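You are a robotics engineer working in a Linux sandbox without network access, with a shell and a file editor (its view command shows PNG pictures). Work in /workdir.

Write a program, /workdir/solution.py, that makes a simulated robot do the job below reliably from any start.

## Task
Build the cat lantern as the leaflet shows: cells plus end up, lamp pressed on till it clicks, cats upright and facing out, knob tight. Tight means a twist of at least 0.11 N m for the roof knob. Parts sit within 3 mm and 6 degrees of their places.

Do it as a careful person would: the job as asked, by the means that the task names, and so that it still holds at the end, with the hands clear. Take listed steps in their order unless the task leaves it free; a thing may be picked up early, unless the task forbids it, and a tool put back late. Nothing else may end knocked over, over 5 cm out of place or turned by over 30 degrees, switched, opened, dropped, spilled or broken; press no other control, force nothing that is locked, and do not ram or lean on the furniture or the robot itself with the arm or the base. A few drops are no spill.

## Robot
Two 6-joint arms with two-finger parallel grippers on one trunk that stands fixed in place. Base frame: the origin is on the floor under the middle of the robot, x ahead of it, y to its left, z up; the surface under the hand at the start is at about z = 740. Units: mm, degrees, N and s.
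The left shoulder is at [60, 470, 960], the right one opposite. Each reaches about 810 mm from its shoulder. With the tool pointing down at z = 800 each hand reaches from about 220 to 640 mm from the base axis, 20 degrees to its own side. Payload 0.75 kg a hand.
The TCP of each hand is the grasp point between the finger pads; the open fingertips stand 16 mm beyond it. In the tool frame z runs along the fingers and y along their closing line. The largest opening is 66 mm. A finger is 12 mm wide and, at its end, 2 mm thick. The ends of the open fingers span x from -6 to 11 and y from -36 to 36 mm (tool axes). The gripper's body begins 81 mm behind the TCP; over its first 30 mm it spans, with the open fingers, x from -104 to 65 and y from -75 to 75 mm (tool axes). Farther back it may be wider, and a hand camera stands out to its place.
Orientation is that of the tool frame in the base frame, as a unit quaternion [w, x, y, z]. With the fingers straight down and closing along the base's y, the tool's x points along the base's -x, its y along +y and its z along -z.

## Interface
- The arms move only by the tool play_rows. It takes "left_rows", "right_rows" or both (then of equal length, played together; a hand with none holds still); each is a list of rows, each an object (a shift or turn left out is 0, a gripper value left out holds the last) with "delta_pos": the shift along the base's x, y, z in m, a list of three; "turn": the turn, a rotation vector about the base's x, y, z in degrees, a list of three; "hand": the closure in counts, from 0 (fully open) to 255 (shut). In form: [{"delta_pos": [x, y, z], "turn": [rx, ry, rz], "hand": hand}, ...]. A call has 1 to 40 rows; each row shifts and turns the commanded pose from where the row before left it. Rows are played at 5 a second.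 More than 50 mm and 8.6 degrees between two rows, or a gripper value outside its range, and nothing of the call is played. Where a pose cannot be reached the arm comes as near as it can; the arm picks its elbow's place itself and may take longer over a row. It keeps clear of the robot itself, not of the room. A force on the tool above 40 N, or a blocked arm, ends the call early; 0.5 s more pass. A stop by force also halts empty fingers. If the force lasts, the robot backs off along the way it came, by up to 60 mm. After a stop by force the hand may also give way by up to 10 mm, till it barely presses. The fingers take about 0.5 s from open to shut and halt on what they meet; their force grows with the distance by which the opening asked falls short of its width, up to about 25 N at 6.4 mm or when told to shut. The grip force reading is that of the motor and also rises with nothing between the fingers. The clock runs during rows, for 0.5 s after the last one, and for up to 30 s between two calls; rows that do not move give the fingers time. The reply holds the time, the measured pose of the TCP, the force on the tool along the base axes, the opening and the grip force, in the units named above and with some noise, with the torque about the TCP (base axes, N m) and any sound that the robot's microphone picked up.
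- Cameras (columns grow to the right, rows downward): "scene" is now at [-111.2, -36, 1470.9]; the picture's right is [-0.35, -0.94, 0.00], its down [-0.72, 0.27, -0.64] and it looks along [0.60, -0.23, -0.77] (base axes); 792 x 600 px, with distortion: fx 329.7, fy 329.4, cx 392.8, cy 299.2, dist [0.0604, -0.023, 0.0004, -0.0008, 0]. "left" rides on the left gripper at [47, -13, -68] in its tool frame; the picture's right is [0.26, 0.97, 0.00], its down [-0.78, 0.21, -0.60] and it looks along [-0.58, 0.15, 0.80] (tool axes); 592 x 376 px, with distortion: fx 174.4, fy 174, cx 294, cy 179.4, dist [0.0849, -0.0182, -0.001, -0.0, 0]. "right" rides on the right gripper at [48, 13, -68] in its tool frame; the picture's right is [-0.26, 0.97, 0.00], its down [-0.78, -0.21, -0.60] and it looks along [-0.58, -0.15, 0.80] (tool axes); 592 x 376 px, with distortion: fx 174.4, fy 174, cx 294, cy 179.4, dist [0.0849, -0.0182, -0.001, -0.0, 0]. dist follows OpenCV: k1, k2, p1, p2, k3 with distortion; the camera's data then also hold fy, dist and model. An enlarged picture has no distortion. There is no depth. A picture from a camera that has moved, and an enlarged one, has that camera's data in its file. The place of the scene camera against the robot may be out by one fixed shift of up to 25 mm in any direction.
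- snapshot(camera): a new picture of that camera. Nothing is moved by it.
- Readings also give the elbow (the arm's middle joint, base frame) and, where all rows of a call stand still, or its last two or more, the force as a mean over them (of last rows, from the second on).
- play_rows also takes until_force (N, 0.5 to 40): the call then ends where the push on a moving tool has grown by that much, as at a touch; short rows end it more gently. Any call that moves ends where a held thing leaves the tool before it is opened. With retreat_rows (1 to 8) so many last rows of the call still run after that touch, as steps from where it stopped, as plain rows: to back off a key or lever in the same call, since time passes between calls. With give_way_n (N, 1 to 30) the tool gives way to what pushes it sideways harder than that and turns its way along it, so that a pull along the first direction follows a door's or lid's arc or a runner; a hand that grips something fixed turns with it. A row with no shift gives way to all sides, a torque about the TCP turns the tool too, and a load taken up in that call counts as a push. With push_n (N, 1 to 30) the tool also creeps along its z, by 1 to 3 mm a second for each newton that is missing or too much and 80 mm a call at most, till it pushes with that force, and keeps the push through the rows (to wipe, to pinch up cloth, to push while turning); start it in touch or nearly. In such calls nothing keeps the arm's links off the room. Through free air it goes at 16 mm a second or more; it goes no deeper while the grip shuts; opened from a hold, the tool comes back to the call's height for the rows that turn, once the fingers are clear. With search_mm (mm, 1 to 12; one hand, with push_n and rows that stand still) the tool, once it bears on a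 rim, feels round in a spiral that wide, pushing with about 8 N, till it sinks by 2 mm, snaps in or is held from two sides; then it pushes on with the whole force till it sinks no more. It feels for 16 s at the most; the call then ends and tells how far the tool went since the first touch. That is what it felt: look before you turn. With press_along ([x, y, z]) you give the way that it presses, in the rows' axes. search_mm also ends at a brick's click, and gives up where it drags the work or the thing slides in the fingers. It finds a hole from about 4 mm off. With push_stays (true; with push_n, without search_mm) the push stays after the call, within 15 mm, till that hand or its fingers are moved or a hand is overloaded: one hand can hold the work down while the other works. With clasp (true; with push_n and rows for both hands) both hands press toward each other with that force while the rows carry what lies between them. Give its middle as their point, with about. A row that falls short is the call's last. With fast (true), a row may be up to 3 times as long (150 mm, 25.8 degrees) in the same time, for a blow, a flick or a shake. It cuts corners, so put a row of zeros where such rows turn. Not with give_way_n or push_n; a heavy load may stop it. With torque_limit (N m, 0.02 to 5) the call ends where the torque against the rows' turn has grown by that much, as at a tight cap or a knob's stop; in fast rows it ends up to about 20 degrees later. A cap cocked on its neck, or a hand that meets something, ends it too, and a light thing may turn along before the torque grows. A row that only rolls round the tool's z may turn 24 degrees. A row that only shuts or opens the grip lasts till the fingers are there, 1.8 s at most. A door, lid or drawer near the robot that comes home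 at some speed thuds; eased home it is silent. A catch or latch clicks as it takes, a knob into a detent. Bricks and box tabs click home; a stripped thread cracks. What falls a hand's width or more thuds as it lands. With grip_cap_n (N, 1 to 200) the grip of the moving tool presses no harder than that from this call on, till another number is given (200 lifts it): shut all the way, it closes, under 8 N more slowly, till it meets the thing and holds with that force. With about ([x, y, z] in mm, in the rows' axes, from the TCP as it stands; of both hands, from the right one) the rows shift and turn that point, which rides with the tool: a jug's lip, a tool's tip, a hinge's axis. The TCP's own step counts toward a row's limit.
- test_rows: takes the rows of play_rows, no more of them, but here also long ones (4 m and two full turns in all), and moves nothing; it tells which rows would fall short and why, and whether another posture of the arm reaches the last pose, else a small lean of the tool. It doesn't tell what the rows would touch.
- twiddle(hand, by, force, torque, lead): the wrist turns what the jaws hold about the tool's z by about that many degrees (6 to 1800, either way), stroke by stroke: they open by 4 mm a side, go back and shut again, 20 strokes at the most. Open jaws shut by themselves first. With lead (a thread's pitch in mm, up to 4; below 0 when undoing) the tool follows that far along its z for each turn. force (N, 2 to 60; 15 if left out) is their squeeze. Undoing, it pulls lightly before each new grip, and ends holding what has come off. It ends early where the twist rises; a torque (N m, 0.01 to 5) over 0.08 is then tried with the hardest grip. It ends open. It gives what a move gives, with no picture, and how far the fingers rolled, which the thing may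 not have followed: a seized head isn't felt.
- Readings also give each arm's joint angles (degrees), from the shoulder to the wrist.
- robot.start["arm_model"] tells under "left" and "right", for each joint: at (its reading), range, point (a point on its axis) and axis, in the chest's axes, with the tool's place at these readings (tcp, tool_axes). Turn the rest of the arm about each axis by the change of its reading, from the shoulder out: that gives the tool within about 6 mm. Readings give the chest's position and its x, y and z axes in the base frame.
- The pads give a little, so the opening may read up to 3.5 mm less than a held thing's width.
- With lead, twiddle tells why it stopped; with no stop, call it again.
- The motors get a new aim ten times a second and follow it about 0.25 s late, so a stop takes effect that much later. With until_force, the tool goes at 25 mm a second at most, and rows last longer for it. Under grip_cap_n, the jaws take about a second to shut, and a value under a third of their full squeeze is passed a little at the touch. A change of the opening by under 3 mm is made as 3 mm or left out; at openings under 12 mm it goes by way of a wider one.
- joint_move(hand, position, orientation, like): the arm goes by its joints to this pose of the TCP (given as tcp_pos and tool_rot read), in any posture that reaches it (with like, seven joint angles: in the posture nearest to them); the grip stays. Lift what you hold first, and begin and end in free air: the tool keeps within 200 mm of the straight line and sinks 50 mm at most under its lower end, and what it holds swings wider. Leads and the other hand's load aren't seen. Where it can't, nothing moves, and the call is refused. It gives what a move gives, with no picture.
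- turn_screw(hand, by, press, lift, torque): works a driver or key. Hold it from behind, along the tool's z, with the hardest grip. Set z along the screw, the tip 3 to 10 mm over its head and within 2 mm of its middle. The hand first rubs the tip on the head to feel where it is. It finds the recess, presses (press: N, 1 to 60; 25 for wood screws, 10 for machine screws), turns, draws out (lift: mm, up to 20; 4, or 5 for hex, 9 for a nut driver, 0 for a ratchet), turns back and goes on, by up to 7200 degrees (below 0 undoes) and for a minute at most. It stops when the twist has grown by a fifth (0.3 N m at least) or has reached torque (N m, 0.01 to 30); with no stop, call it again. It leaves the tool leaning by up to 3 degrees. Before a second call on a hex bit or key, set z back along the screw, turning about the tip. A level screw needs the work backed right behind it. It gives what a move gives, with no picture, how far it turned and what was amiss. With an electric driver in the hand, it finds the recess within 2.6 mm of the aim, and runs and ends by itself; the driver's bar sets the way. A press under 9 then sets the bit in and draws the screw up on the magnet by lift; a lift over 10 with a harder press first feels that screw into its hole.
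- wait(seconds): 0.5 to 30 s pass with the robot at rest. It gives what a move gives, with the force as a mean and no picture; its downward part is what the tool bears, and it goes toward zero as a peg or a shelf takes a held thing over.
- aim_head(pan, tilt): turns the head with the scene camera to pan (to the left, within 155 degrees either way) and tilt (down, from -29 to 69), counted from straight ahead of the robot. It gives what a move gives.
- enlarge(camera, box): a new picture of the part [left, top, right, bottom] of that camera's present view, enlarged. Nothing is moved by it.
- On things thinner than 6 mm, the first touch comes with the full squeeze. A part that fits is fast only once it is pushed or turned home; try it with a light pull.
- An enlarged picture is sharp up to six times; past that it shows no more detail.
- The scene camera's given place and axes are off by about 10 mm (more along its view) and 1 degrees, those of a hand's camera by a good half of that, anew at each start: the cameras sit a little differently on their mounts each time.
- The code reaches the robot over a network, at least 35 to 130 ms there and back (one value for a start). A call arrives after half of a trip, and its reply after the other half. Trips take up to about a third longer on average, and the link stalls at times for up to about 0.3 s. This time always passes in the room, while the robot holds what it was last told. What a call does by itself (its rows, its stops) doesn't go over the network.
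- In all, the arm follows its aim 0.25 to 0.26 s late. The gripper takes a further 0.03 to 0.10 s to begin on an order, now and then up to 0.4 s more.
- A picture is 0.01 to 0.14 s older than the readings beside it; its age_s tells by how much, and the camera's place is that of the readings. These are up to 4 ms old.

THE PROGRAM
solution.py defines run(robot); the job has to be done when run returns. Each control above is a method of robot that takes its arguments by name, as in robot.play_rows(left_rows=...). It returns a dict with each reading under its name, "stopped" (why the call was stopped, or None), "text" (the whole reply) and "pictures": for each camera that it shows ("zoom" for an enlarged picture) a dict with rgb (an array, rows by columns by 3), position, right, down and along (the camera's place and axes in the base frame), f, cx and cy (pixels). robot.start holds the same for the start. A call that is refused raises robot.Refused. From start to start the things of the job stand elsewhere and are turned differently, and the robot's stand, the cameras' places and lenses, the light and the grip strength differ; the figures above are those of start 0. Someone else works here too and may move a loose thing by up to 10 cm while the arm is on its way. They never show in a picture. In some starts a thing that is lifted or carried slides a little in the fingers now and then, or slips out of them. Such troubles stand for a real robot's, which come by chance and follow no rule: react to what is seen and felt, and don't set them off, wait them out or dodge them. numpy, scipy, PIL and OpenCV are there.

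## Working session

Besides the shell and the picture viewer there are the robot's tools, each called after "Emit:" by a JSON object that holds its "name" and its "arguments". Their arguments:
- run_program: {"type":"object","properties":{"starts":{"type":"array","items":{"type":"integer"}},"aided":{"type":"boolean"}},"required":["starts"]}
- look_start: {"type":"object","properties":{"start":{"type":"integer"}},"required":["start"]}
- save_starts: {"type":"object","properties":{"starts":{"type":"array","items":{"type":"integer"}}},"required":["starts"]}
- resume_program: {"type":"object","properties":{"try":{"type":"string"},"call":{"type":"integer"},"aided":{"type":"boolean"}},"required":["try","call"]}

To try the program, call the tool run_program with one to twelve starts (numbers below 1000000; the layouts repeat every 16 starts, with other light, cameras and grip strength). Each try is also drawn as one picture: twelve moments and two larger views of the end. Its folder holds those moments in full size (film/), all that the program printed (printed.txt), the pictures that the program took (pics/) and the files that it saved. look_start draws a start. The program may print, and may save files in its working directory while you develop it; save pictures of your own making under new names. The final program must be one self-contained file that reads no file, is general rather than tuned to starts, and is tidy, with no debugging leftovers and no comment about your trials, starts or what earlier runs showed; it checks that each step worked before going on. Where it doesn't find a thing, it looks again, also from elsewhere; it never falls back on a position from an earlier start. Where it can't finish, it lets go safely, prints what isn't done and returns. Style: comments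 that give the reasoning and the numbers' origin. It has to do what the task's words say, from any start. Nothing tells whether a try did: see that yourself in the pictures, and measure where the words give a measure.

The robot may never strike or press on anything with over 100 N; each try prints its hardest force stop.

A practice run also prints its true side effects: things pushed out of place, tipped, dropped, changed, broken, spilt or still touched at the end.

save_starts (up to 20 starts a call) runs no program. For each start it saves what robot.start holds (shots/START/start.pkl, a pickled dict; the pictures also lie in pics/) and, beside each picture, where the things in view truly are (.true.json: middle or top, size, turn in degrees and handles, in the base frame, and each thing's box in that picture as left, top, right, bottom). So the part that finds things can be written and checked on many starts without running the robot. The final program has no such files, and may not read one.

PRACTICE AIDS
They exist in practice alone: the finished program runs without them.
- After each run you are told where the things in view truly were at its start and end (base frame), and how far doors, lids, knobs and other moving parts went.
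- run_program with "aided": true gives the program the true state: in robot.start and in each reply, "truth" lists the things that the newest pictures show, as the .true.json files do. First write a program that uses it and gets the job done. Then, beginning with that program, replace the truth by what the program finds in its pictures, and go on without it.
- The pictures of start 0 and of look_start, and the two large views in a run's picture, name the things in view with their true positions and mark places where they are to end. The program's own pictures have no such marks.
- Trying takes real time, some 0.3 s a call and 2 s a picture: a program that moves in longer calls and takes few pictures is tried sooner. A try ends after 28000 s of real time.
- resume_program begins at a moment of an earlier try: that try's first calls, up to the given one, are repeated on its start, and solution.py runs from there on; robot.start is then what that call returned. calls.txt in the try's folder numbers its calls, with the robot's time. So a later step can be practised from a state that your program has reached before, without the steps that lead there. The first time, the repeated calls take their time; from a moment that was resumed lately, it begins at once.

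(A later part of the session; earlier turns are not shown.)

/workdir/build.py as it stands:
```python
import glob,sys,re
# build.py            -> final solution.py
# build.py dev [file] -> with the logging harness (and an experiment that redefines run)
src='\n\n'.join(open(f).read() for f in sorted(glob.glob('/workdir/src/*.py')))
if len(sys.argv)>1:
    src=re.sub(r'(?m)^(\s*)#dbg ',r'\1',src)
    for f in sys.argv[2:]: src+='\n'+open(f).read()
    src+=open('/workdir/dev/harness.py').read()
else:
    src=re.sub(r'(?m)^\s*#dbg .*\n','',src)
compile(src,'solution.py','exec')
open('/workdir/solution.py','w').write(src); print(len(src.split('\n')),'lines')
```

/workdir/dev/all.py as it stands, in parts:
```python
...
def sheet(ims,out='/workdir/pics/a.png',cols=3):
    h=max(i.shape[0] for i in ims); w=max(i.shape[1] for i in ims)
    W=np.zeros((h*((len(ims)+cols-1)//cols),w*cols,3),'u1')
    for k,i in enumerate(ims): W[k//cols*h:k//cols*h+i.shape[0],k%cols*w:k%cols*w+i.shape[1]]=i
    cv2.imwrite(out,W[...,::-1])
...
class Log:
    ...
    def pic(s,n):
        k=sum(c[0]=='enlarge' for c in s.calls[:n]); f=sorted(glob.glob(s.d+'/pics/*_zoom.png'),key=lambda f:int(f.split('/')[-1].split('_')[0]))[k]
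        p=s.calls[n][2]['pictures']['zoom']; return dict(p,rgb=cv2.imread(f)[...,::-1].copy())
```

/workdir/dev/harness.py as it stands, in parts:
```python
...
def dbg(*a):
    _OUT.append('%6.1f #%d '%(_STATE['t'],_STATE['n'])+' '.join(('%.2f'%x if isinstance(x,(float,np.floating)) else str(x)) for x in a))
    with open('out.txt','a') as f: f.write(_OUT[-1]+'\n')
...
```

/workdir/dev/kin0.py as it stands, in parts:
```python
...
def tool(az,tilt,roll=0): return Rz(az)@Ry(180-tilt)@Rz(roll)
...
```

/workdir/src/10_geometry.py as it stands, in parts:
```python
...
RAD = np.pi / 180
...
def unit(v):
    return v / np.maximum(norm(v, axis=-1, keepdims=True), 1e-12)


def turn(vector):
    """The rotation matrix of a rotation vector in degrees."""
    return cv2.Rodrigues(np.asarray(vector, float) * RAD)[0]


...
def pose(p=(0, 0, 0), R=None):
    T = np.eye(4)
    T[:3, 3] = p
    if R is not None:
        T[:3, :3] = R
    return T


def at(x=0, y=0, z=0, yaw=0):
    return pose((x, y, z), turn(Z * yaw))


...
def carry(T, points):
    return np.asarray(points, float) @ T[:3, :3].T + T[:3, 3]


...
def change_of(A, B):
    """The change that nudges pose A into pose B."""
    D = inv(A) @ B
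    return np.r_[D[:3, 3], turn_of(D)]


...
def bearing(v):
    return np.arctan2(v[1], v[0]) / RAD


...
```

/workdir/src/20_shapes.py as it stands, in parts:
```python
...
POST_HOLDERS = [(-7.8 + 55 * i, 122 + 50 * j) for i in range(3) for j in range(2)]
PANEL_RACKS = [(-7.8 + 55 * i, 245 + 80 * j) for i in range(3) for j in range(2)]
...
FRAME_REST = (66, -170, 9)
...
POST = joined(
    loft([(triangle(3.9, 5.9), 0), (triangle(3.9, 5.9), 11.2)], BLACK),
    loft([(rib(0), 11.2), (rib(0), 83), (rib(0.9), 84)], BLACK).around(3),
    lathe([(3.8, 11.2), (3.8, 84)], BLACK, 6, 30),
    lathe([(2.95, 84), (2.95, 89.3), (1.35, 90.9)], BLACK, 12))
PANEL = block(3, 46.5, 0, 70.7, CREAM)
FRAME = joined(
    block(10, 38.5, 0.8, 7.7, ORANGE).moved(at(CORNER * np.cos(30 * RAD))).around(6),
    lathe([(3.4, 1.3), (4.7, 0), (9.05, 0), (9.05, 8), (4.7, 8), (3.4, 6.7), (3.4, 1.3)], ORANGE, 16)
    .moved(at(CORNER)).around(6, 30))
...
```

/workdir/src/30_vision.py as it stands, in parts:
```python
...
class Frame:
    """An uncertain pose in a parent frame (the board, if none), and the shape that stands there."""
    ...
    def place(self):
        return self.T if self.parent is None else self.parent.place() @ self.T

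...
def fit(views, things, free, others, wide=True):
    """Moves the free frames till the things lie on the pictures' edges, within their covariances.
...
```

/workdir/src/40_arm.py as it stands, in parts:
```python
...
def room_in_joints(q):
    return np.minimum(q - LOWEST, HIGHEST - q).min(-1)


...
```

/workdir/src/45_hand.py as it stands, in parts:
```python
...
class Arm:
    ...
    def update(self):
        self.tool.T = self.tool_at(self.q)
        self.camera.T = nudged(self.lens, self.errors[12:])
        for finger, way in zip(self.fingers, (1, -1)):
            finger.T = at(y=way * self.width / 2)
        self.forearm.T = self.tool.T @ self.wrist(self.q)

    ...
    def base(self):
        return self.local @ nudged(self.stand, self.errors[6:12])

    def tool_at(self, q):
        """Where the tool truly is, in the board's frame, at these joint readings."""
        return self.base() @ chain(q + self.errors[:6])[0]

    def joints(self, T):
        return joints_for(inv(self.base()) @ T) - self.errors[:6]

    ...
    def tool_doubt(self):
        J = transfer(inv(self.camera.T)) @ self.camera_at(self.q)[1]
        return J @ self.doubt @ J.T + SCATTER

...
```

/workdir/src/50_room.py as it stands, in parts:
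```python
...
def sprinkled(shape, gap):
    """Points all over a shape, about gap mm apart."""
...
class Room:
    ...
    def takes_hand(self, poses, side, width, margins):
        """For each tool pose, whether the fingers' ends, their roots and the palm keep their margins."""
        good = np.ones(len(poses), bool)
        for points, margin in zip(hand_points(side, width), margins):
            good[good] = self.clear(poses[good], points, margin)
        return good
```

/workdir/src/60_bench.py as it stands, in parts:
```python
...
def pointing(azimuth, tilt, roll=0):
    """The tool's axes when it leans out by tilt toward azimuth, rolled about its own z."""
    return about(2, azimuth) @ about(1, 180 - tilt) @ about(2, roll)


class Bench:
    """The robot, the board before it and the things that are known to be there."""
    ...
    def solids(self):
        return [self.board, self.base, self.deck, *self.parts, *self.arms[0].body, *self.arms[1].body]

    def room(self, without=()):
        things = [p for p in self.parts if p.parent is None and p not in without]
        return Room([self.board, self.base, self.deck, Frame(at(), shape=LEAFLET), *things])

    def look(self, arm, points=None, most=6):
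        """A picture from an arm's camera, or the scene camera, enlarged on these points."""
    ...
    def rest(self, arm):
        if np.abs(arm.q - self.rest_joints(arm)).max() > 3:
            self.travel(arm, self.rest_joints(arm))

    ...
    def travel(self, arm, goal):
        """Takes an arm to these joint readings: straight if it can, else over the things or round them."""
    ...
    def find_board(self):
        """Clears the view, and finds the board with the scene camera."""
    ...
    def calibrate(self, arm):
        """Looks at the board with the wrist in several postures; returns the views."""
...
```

View /workdir/pics/a.png

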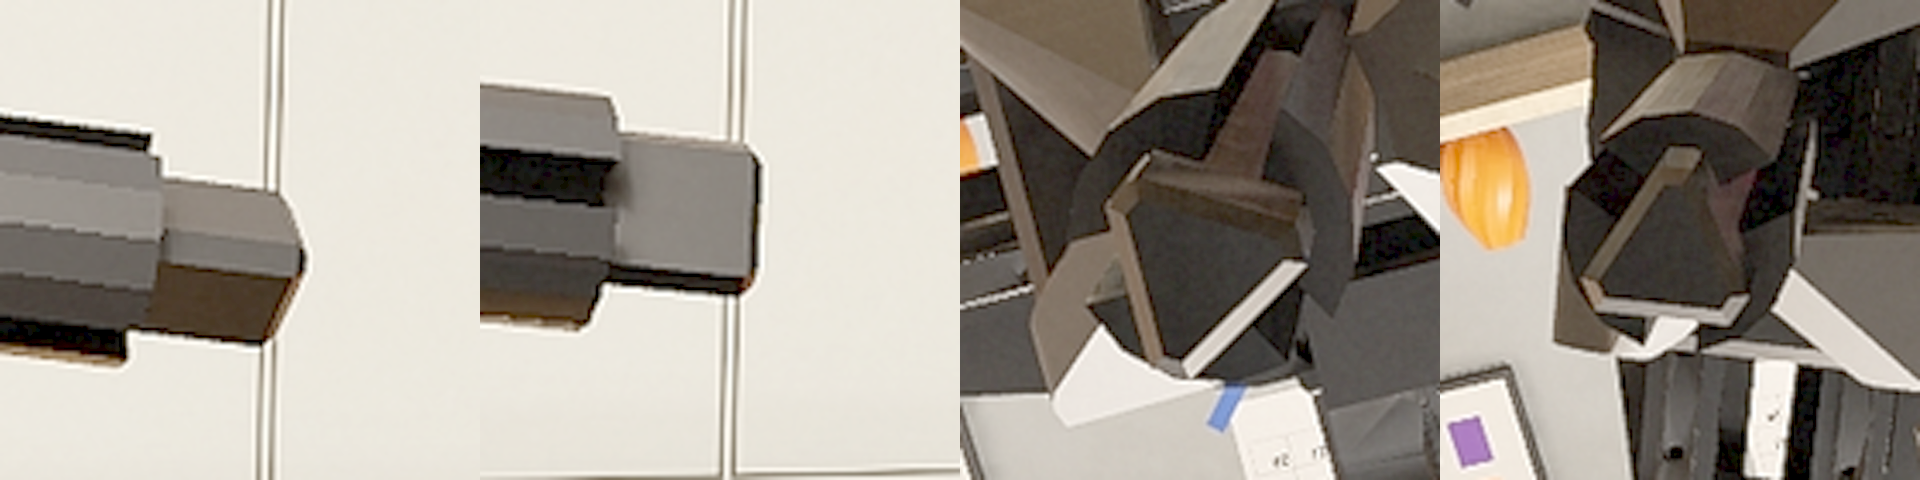

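View /workdir/pics/b.png

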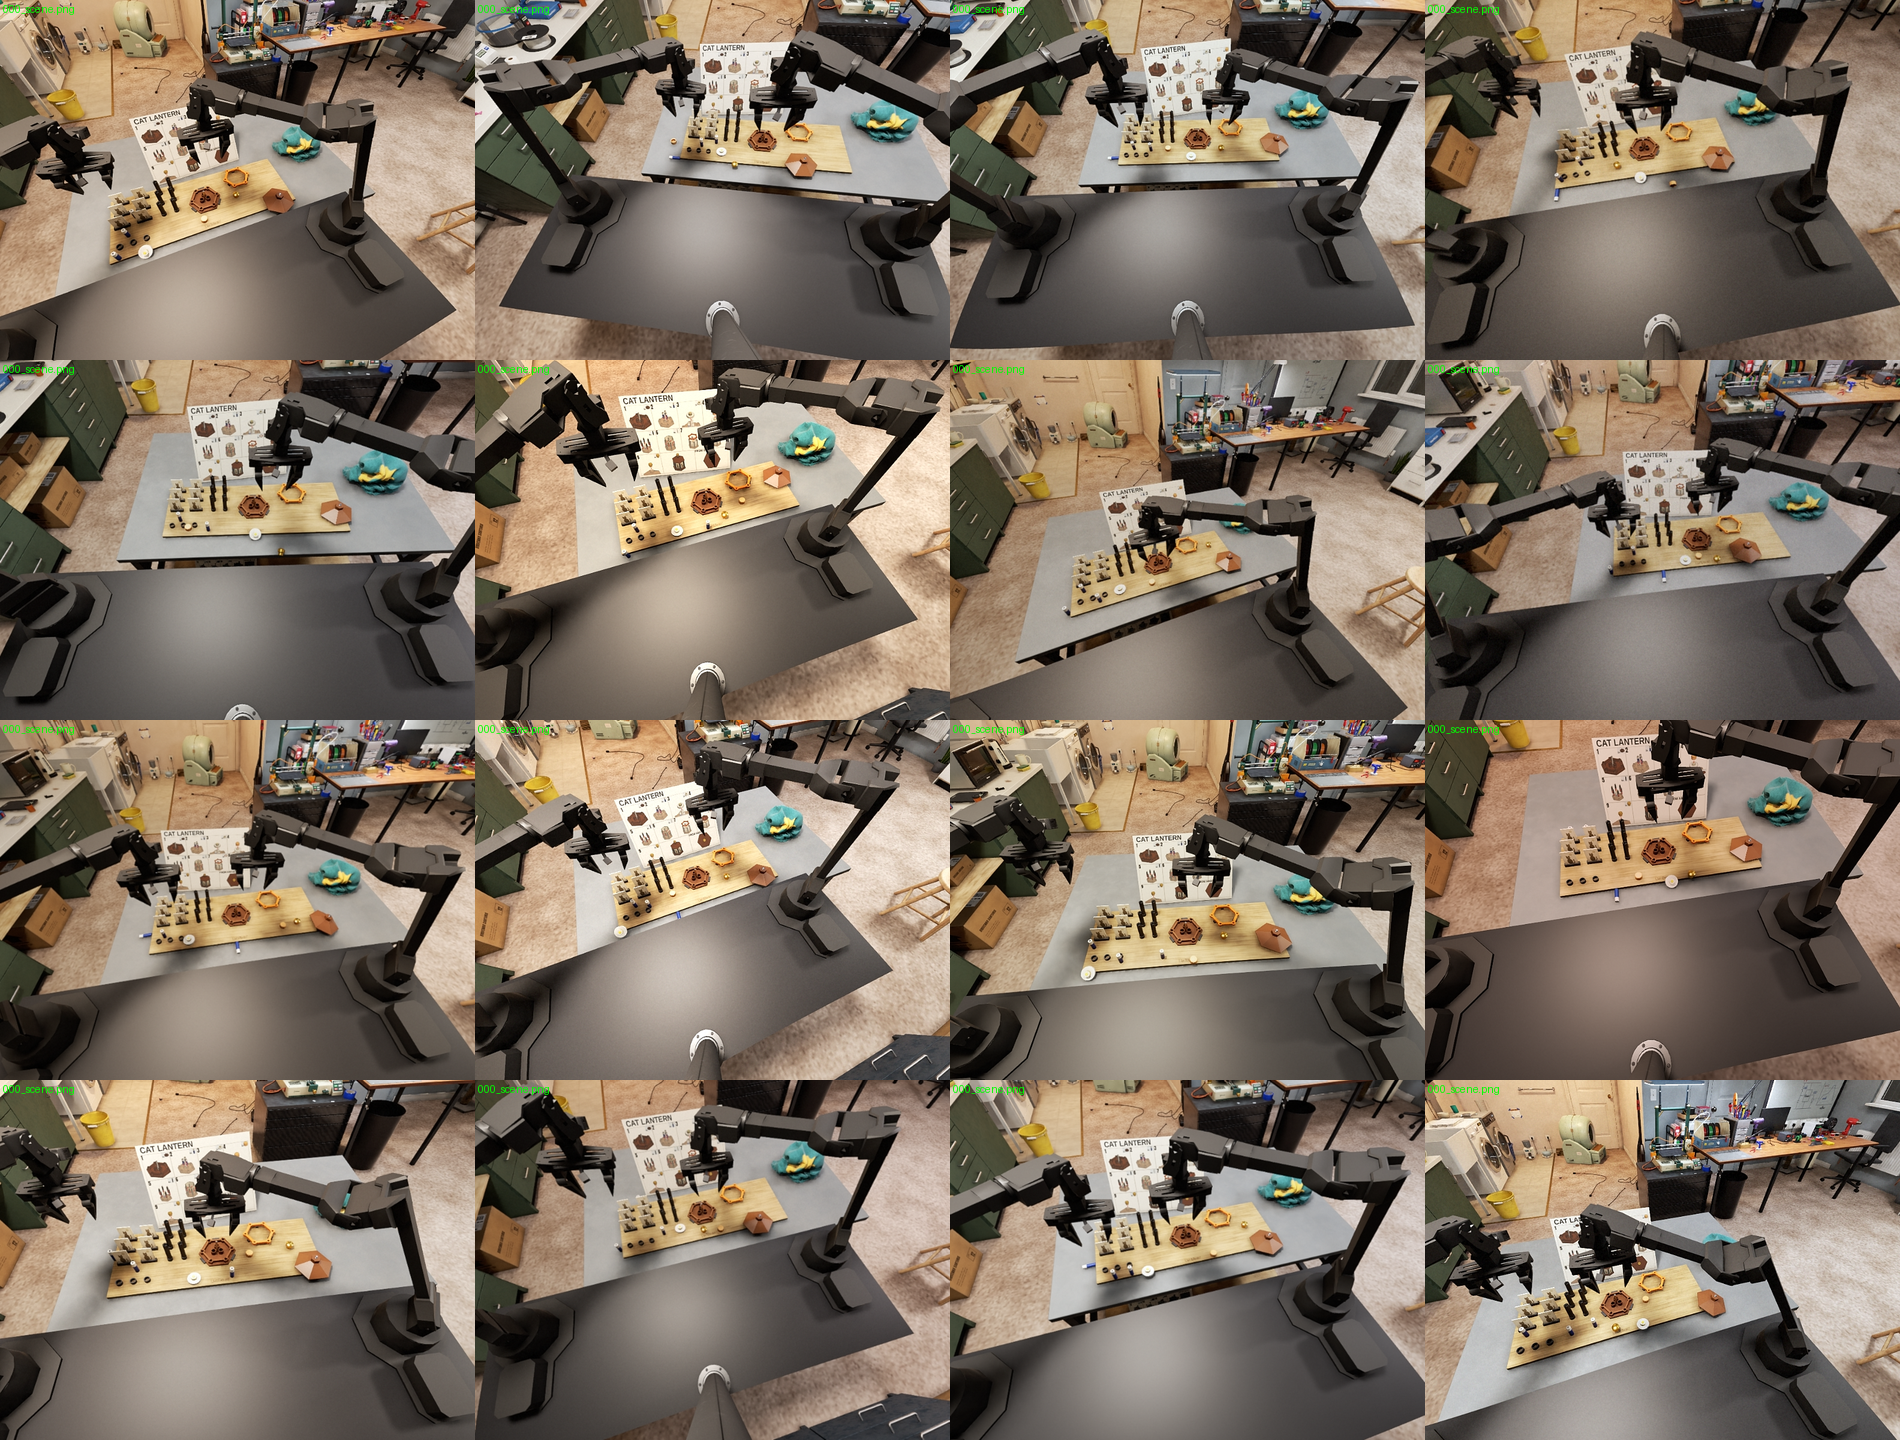

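```bash
cd /workdir && sed -i 's/loft(\[(triangle(3.9, 5.9), 0), (triangle(3.9, 5.9), 11.2)\], BLACK),/loft([(triangle(3, 5), 0), (triangle(3.9, 5.9), 0.9), (triangle(3.9, 5.9), 11.2)], BLACK),/' src/20_shapes.py && cat >> src/60_bench.py <<'E'

    def vantage(self, arm, point, eyes):
        """Joint readings that put an arm's camera at one of these places, with the point in plain view."""
        outward = bearing(point - arm.stand[:3, 3])
        turns = np.array([pointing(outward + aside, tilt, roll) for aside in (0, -40, 40, -90, 90)
                          for tilt in range(0, 80, 15) for roll in range(-150, 151, 30)])
        poses = np.tile(np.eye(4), (len(eyes), len(turns), 1, 1))
        poses[..., :3, :3] = turns
        poses[..., :3, 3] = np.array(eyes)[:, None] - turns @ arm.camera.T[:3, 3]
        poses = poses.reshape(-1, 4, 4)
        # The fingers fill the picture's lower part, so the point should show a little above its middle.
        lenses = poses @ arm.camera.T
        seen = unit(((point - lenses[:, :3, 3])[:, None] @ lenses[:, :3, :3])[:, 0])
        aslant = np.arccos(seen @ unit(np.array([0, -0.2, 1]))) / RAD
        q = arm.joints(poses)
        cost = aslant + 0.1 * np.abs(q - arm.q).max(1) + 10 * (np.arange(len(poses)) // len(turns))
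        good = np.flatnonzero((aslant < 25) & (room_in_joints(q) > 0))
        good = good[self.room().takes_hand(poses[good], arm.side, arm.width, (25, 25, 25))]
        return q[good[np.argmin(cost[good])]] if len(good) else None
E
cat > dev/x2.py <<'E'
def mk(shape,T):
    f=Frame(T,shape=shape); f.points=sprinkled(shape,5); return f
def note(tag,v,b):
    _LOG.append(('note',dict(tag=tag,n=_STATE['n'],cam=v.camera.place(),tools=[a.tool.T for a in b.arms],widths=[a.width for a in b.arms],forearms=[a.forearm.T for a in b.arms],deck=b.deck.T,bases=[a.base() for a in b.arms],errors=[a.errors for a in b.arms]),{}))
def run(robot):
    b=Bench(robot)
    b.parts=[mk(FRAME,at(*FRAME_REST))]+[mk(POST,at(*p,1,-90)) for p in POST_HOLDERS]+[mk(PANEL,at(*p,.3)@pose(R=turn(Y*2.3))) for p in PANEL_RACKS]
    b.find_board(); things=[b.board,b.base,*b.parts]
    for x in (-125,85):
        for y in (-330,0,330):
            v=b.look(None,carry(at(x,y),[[120,165,0],[-120,165,0],[120,-165,0],[-120,-165,0]])); note('scene',v,b)
    for a in b.arms:
        b.calibrate(a); dbg(a.errors)
        for pt in ([(-170,-40,0),(-100,-330,0)] if a.sign<0 else [(45,290,20),(45,150,20),(-130,330,0),(-170,140,0),(40,410,0)]):
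            pt=np.array(pt,float); home=unit((a.stand[:3,3]-pt)*[1,1,0])
            q=b.vantage(a,pt,[pt+Z*220+home*k for k in (0,50,100,160)])
            if q is None: dbg('no vantage',pt); continue
            try: b.travel(a,q)
            except Trouble as e: dbg(e); continue
            v=b.look(a,carry(pose(pt),np.r_[np.eye(3),-np.eye(3)]*[120,120,20]),most=3)
            a.tool.cov=a.tool_doubt(); r=fit([v],things,[a.tool],b.solids()); dbg('survey',pt,r[:2],change_of(a.tool_at(a.q),a.tool.T)); a.update(); note('survey',v,b)
        b.rest(a)
E
python build.py dev dev/x2.py
```

```text
1133 lines
```

Emit:
{"name": "run_program", "arguments": {"starts": [16,17], "aided": true}}

```text
start 16: the program ran to its end; ended at 101 s after 46 calls; force stops 0; side effects: none; picture: runs/008_start16/film.png
truly, at the start (base frame, mm): alkaline cell middle [262.0, 258.0, 779.0], turned -111.0 degrees; alkaline cell middle [338.0, 227.0, 779.0], turned -43.0 degrees; alkaline cell middle [411.0, 197.0, 779.0], turned 80.0 degrees; lamp diffuser middle [298.0, -52.0, 763.0], turned -141.0 degrees; corner post middle [382.0, 92.0, 801.0], turned -90.0 degrees; corner post middle [382.0, 42.0, 801.0], turned -90.0 degrees; corner post middle [437.0, 92.0, 801.0], turned -90.0 degrees; corner post middle [437.0, 42.0, 801.0], turned -90.0 degrees; corner post middle [492.0, 92.0, 801.0], turned -90.0 degrees; corner post middle [492.0, 42.0, 801.0], turned -90.0 degrees; cat panel middle [383.0, 245.0, 789.0], turned -90.0 degrees; cat panel middle [383.0, 165.0, 789.0], turned -90.0 degrees; cat panel middle [438.0, 245.0, 789.0], turned -90.0 degrees; cat panel middle [438.0, 165.0, 789.0], turned -90.0 degrees; cat panel middle [493.0, 245.0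, 789.0], turned -90.0 degrees; cat panel middle [493.0, 165.0, 789.0], turned -90.0 degrees
truly, at the end (base frame, mm): alkaline cell middle [262.0, 258.0, 779.0], turned -111.0 degrees; alkaline cell middle [338.0, 227.0, 779.0], turned -43.0 degrees; alkaline cell middle [411.0, 197.0, 779.0], turned 80.0 degrees; lamp diffuser middle [298.0, -52.0, 763.0], turned -141.0 degrees; corner post middle [382.0, 92.0, 801.0], turned -90.0 degrees; corner post middle [382.0, 42.0, 801.0], turned -90.0 degrees; corner post middle [437.0, 92.0, 801.0], turned -90.0 degrees; corner post middle [437.0, 42.0, 801.0], turned -90.0 degrees; corner post middle [492.0, 92.0, 801.0], turned -90.0 degrees; corner post middle [492.0, 42.0, 801.0], turned -90.0 degrees; cat panel middle [383.0, 245.0, 789.0], turned -90.0 degrees; cat panel middle [383.0, 165.0, 789.0], turned -90.0 degrees; cat panel middle [438.0, 245.0, 789.0], turned -90.0 degrees; cat panel middle [438.0, 165.0, 789.0], turned -90.0 degrees; cat panel middle [493.0, 245.0, 789.0], turned -90.0 degrees; cat panel middle [493.0, 165.0, 789.0], turned -90.0 degrees
  95.9 #45 survey [ 40. 410.   0.] (np.float64(0.8343125734430082), 851) [-0.86 -0.35 -0.26  0.05  0.43  0.02]
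  95.9 #45 travel left 1 [  5.7  -29.96 116.7   -1.    83.31   5.73]
 100.8 #46 END real 102 cpu 15

start 17: the program ran to its end; ended at 102 s after 46 calls; force stops 0; side effects: none; picture: runs/008_start17/film.png
truly, at the start (base frame, mm): alkaline cell middle [358.0, 266.0, 747.0], turned 180.0 degrees; alkaline cell middle [434.0, 150.0, 779.0], turned 111.0 degrees; alkaline cell middle [458.0, 84.0, 779.0], turned 178.0 degrees; lamp diffuser middle [449.0, 289.0, 749.0], turned -128.0 degrees; corner post middle [482.0, 42.0, 801.0], turned -90.0 degrees; corner post middle [482.0, -8.0, 801.0], turned -90.0 degrees; corner post middle [537.0, 42.0, 801.0], turned -90.0 degrees; corner post middle [537.0, -8.0, 801.0], turned -90.0 degrees; corner post middle [592.0, 42.0, 801.0], turned -90.0 degrees; corner post middle [592.0, -8.0, 801.0], turned -90.0 degrees; cat panel middle [483.0, 195.0, 789.0], turned -90.0 degrees; cat panel middle [483.0, 115.0, 789.0], turned -90.0 degrees; cat panel middle [538.0, 195.0, 789.0], turned -90.0 degrees; cat panel middle [538.0, 115.0, 789.0], turned -90.0 degrees; cat panel middle [593.0, 195.0, 789.0], turned -90.0 degrees; cat panel middle [593.0, 115.0, 789.0], turned -90.0 degrees
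truly, at the end (base frame, mm): alkaline cell middle [358.0, 266.0, 747.0], turned 180.0 degrees; alkaline cell middle [434.0, 150.0, 779.0], turned 111.0 degrees; alkaline cell middle [458.0, 84.0, 779.0], turned 178.0 degrees; lamp diffuser middle [449.0, 289.0, 749.0], turned -128.0 degrees; corner post middle [482.0, 42.0, 801.0], turned -90.0 degrees; corner post middle [482.0, -8.0, 801.0], turned -90.0 degrees; corner post middle [537.0, 42.0, 801.0], turned -90.0 degrees; corner post middle [537.0, -8.0, 801.0], turned -90.0 degrees; corner post middle [592.0, 42.0, 801.0], turned -90.0 degrees; corner post middle [592.0, -8.0, 801.0], turned -90.0 degrees; cat panel middle [483.0, 195.0, 789.0], turned -90.0 degrees; cat panel middle [483.0, 115.0, 789.0], turned -90.0 degrees; cat panel middle [538.0, 195.0, 789.0], turned -90.0 degrees; cat panel middle [538.0, 115.0, 789.0], turned -90.0 degrees; cat panel middle [593.0, 195.0, 789.0], turned -90.0 degrees; cat panel middle [593.0, 115.0, 789.0], turned -90.0 degrees
  96.4 #45 survey [ 40. 410.   0.] (np.float64(0.7957559681697612), 754) [ 0.05  0.34  1.21 -0.5   0.43 -0.02]
  96.4 #45 travel left 1 [  5.7  -29.96 116.7   -1.    83.31   5.73]
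 101.7 #46 END real 102 cpu 15
```

```bash
cd /workdir; cp -r runs/008_start1[67] keep/; grep -E "cal |survey|vantage|way|Trouble" keep/008_start17/out.txt | cut -c1-130; cd dev && python - <<'E'
from all import *
L=Log('008_start17')
ims=[cv2.resize(L.pic(n['n'])['rgb'],(440,300),interpolation=cv2.INTER_AREA) for n in L.notes]
sheet(ims,cols=4)
n=L.notes[2]['n']; print([(t['name'],t.get('centre'),t.get('size'),t.get('tilt')) for k in L.notes for t in L.calls[k['n']][2].get('truth',[]) if t['name'] not in('cat panel','corner post','alkaline cell')][:12])
E
```

```text
  15.0 #12 cal right 0.73 [  7.68 -20.91  -4.97   1.77  -0.19  -4.73]
  20.1 #14 cal right 0.69 [ 4.45  5.02  1.49 -0.18  0.14  0.04]
  24.6 #16 cal right 0.74 [ 1.54  1.48 -0.16 -0.06 -0.31  0.12]
  30.3 #18 cal right 0.71 [-0.17 -0.61 -0.68 -0.32  0.18  0.08]
  34.7 #20 cal right 0.71 [ 0.22 -0.08 -0.46  0.04 -0.12 -0.12]
  39.3 #22 survey [-170.  -40.    0.] (np.float64(0.6689655172413793), 725) [ 0.24  0.58 -0.73  0.24 -0.05 -0.06]
  42.9 #24 survey [-100. -330.    0.] (np.float64(0.9567567567567568), 185) [-0.27 -0.6  -0.07  0.2  -0.1  -0.17]
  53.7 #27 cal left 0.75 [-19.99  -4.68   5.73  -0.03  -1.     4.15]
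  58.6 #29 cal left 0.71 [ 2.44  4.76  0.14 -0.06  0.19 -0.27]
  65.3 #31 cal left 0.68 [ 2.   -0.5   0.39 -1.03 -0.1   0.3 ]
  72.1 #33 cal left 0.77 [-1.47  1.08  0.38  0.   -0.1   0.  ]
  78.5 #35 cal left 0.76 [ 0.2  -0.65 -0.03  0.13  0.12  0.01]
  82.6 #37 survey [ 45. 290.  20.] (np.float64(0.7912408759124088), 685) [ 0.08  0.16  0.45 -0.3   0.15 -0.08]
  85.7 #39 survey [ 45. 150.  20.] (np.float64(0.7636138613861386), 808) [ 0.04  0.51  0.34 -0.19  0.    0.05]
  89.4 #41 survey [-130.  330.    0.] (np.float64(0.9272097053726169), 577) [-0.58  0.59  0.01 -0.07  0.2   0.11]
  92.6 #43 survey [-170.  140.    0.] (np.float64(0.7542857142857143), 525) [ 0.05  0.56  0.05 -0.04  0.04  0.06]
  96.4 #45 survey [ 40. 410.   0.] (np.float64(0.7957559681697612), 754) [ 0.05  0.34  1.21 -0.5   0.43 -0.02]
[('lamp diffuser', [449.0, 289.0, 749.0], [27.0, 27.0, 18.0], 180), ('lamp diffuser', [449.0, 289.0, 749.0], [27.0, 27.0, 18.0], 180), ('lamp diffuser', [449.0, 289.0, 749.0], [27.0, 27.0, 18.0], 180), ('lamp diffuser', [449.0, 289.0, 749.0], [27.0, 27.0, 18.0], 180), ('lamp diffuser', [449.0, 289.0, 749.0], [27.0, 27.0, 18.0], 180), ('lamp diffuser', [449.0, 289.0, 749.0], [27.0, 27.0, 18.0], 180), ('lamp diffuser', [449.0, 289.0, 749.0], [27.0, 27.0, 18.0], 180), ('lamp diffuser', [449.0, 289.0, 749.0], [27.0, 27.0, 18.0], 180), ('lamp diffuser', [449.0, 289.0, 749.0], [27.0, 27.0, 18.0], 180), ('lamp diffuser', [449.0, 289.0, 749.0], [27.0, 27.0, 18.0], 180), ('lamp diffuser', [449.0, 289.0, 749.0], [27.0, 27.0, 18.0], 180), ('lamp diffuser', [449.0, 289.0, 749.0], [27.0, 27.0, 18.0], 180)]
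```

View /workdir/pics/a.png

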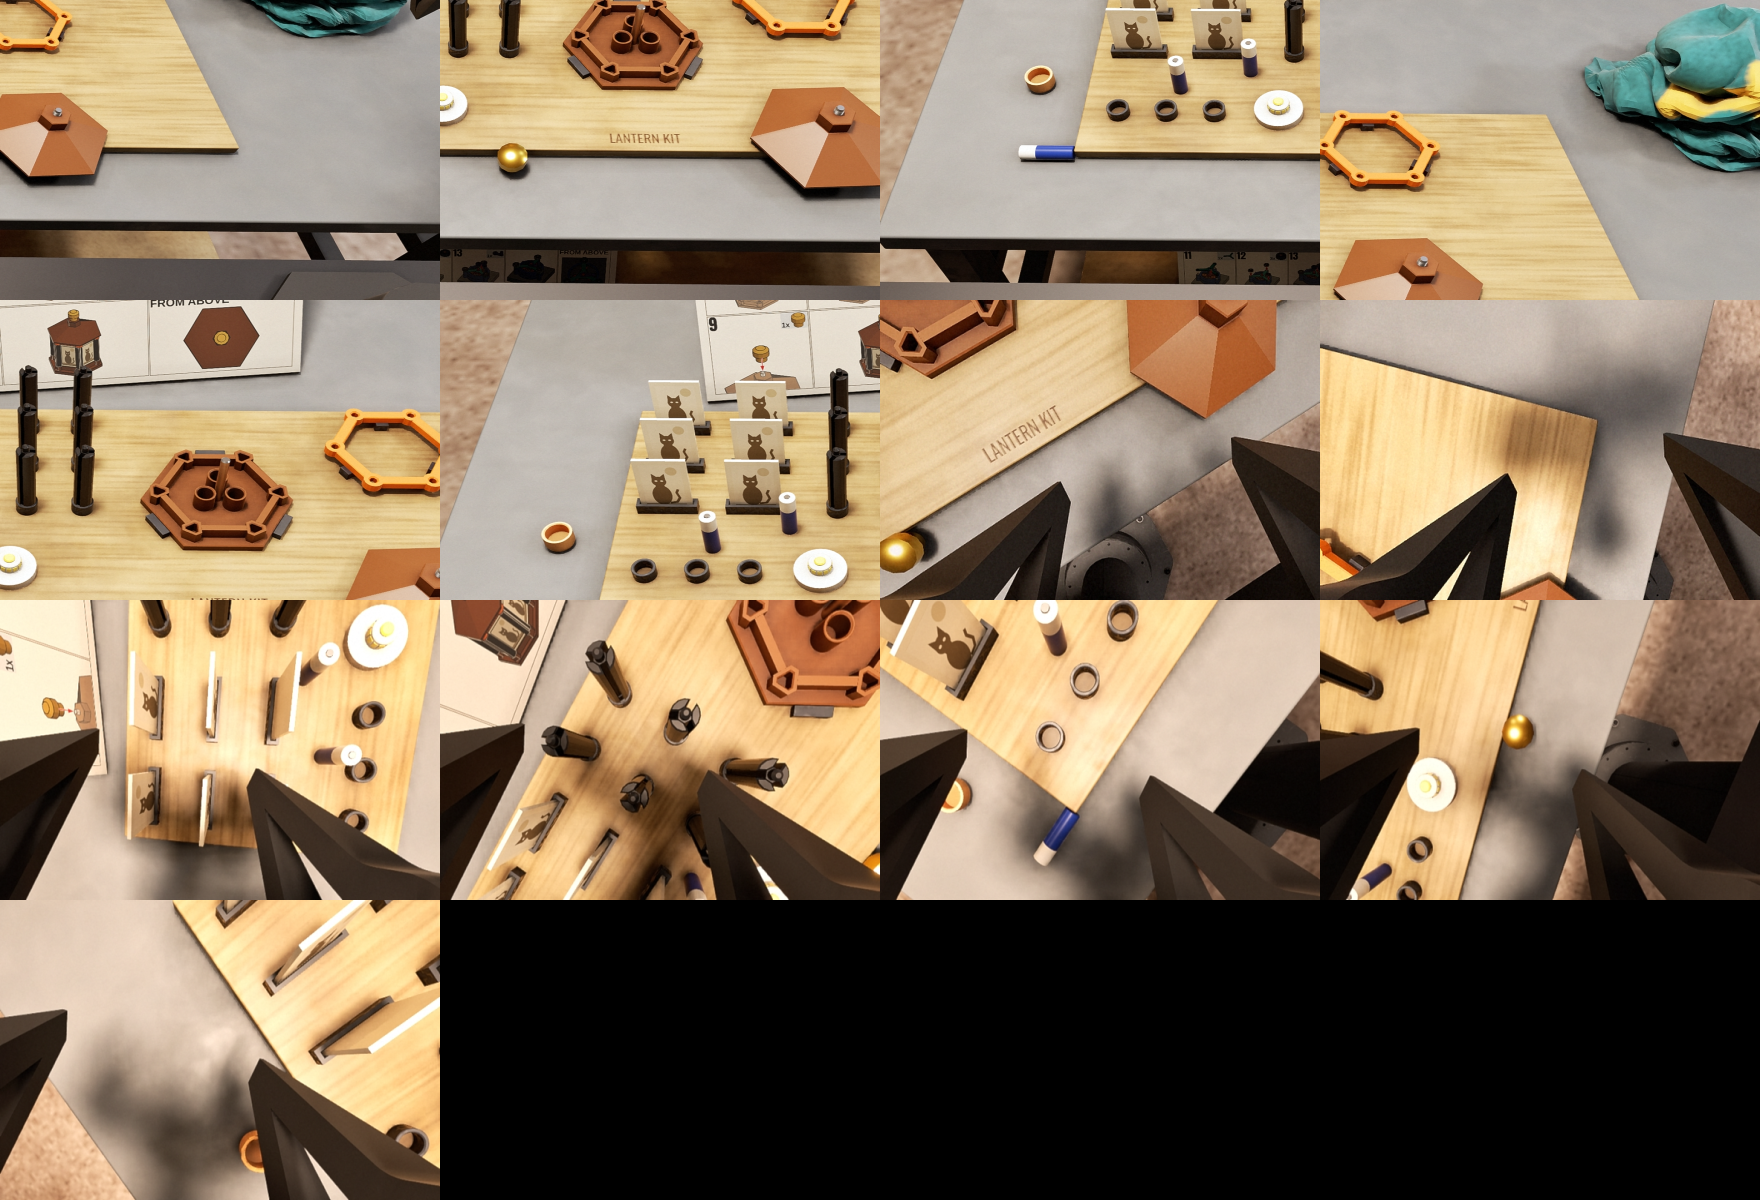

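```bash
cd /workdir && sed -i 's/unit(np.array(\[0, -0.2, 1\]))/unit(np.array([0, -0.42, 1]))/; s/(aslant < 25)/(aslant < 20)/; s/so the point should show a little above its middle/so the point should show well above its middle/' src/60_bench.py && sed -i 's/builtins.print(.*/builtins.print(_OUT[-1][:100]+"".join(x[-300:] for x in _OUT if "Traceback" in x))/' dev/harness.py && python build.py dev dev/x2.py
```

```text
1133 lines
```

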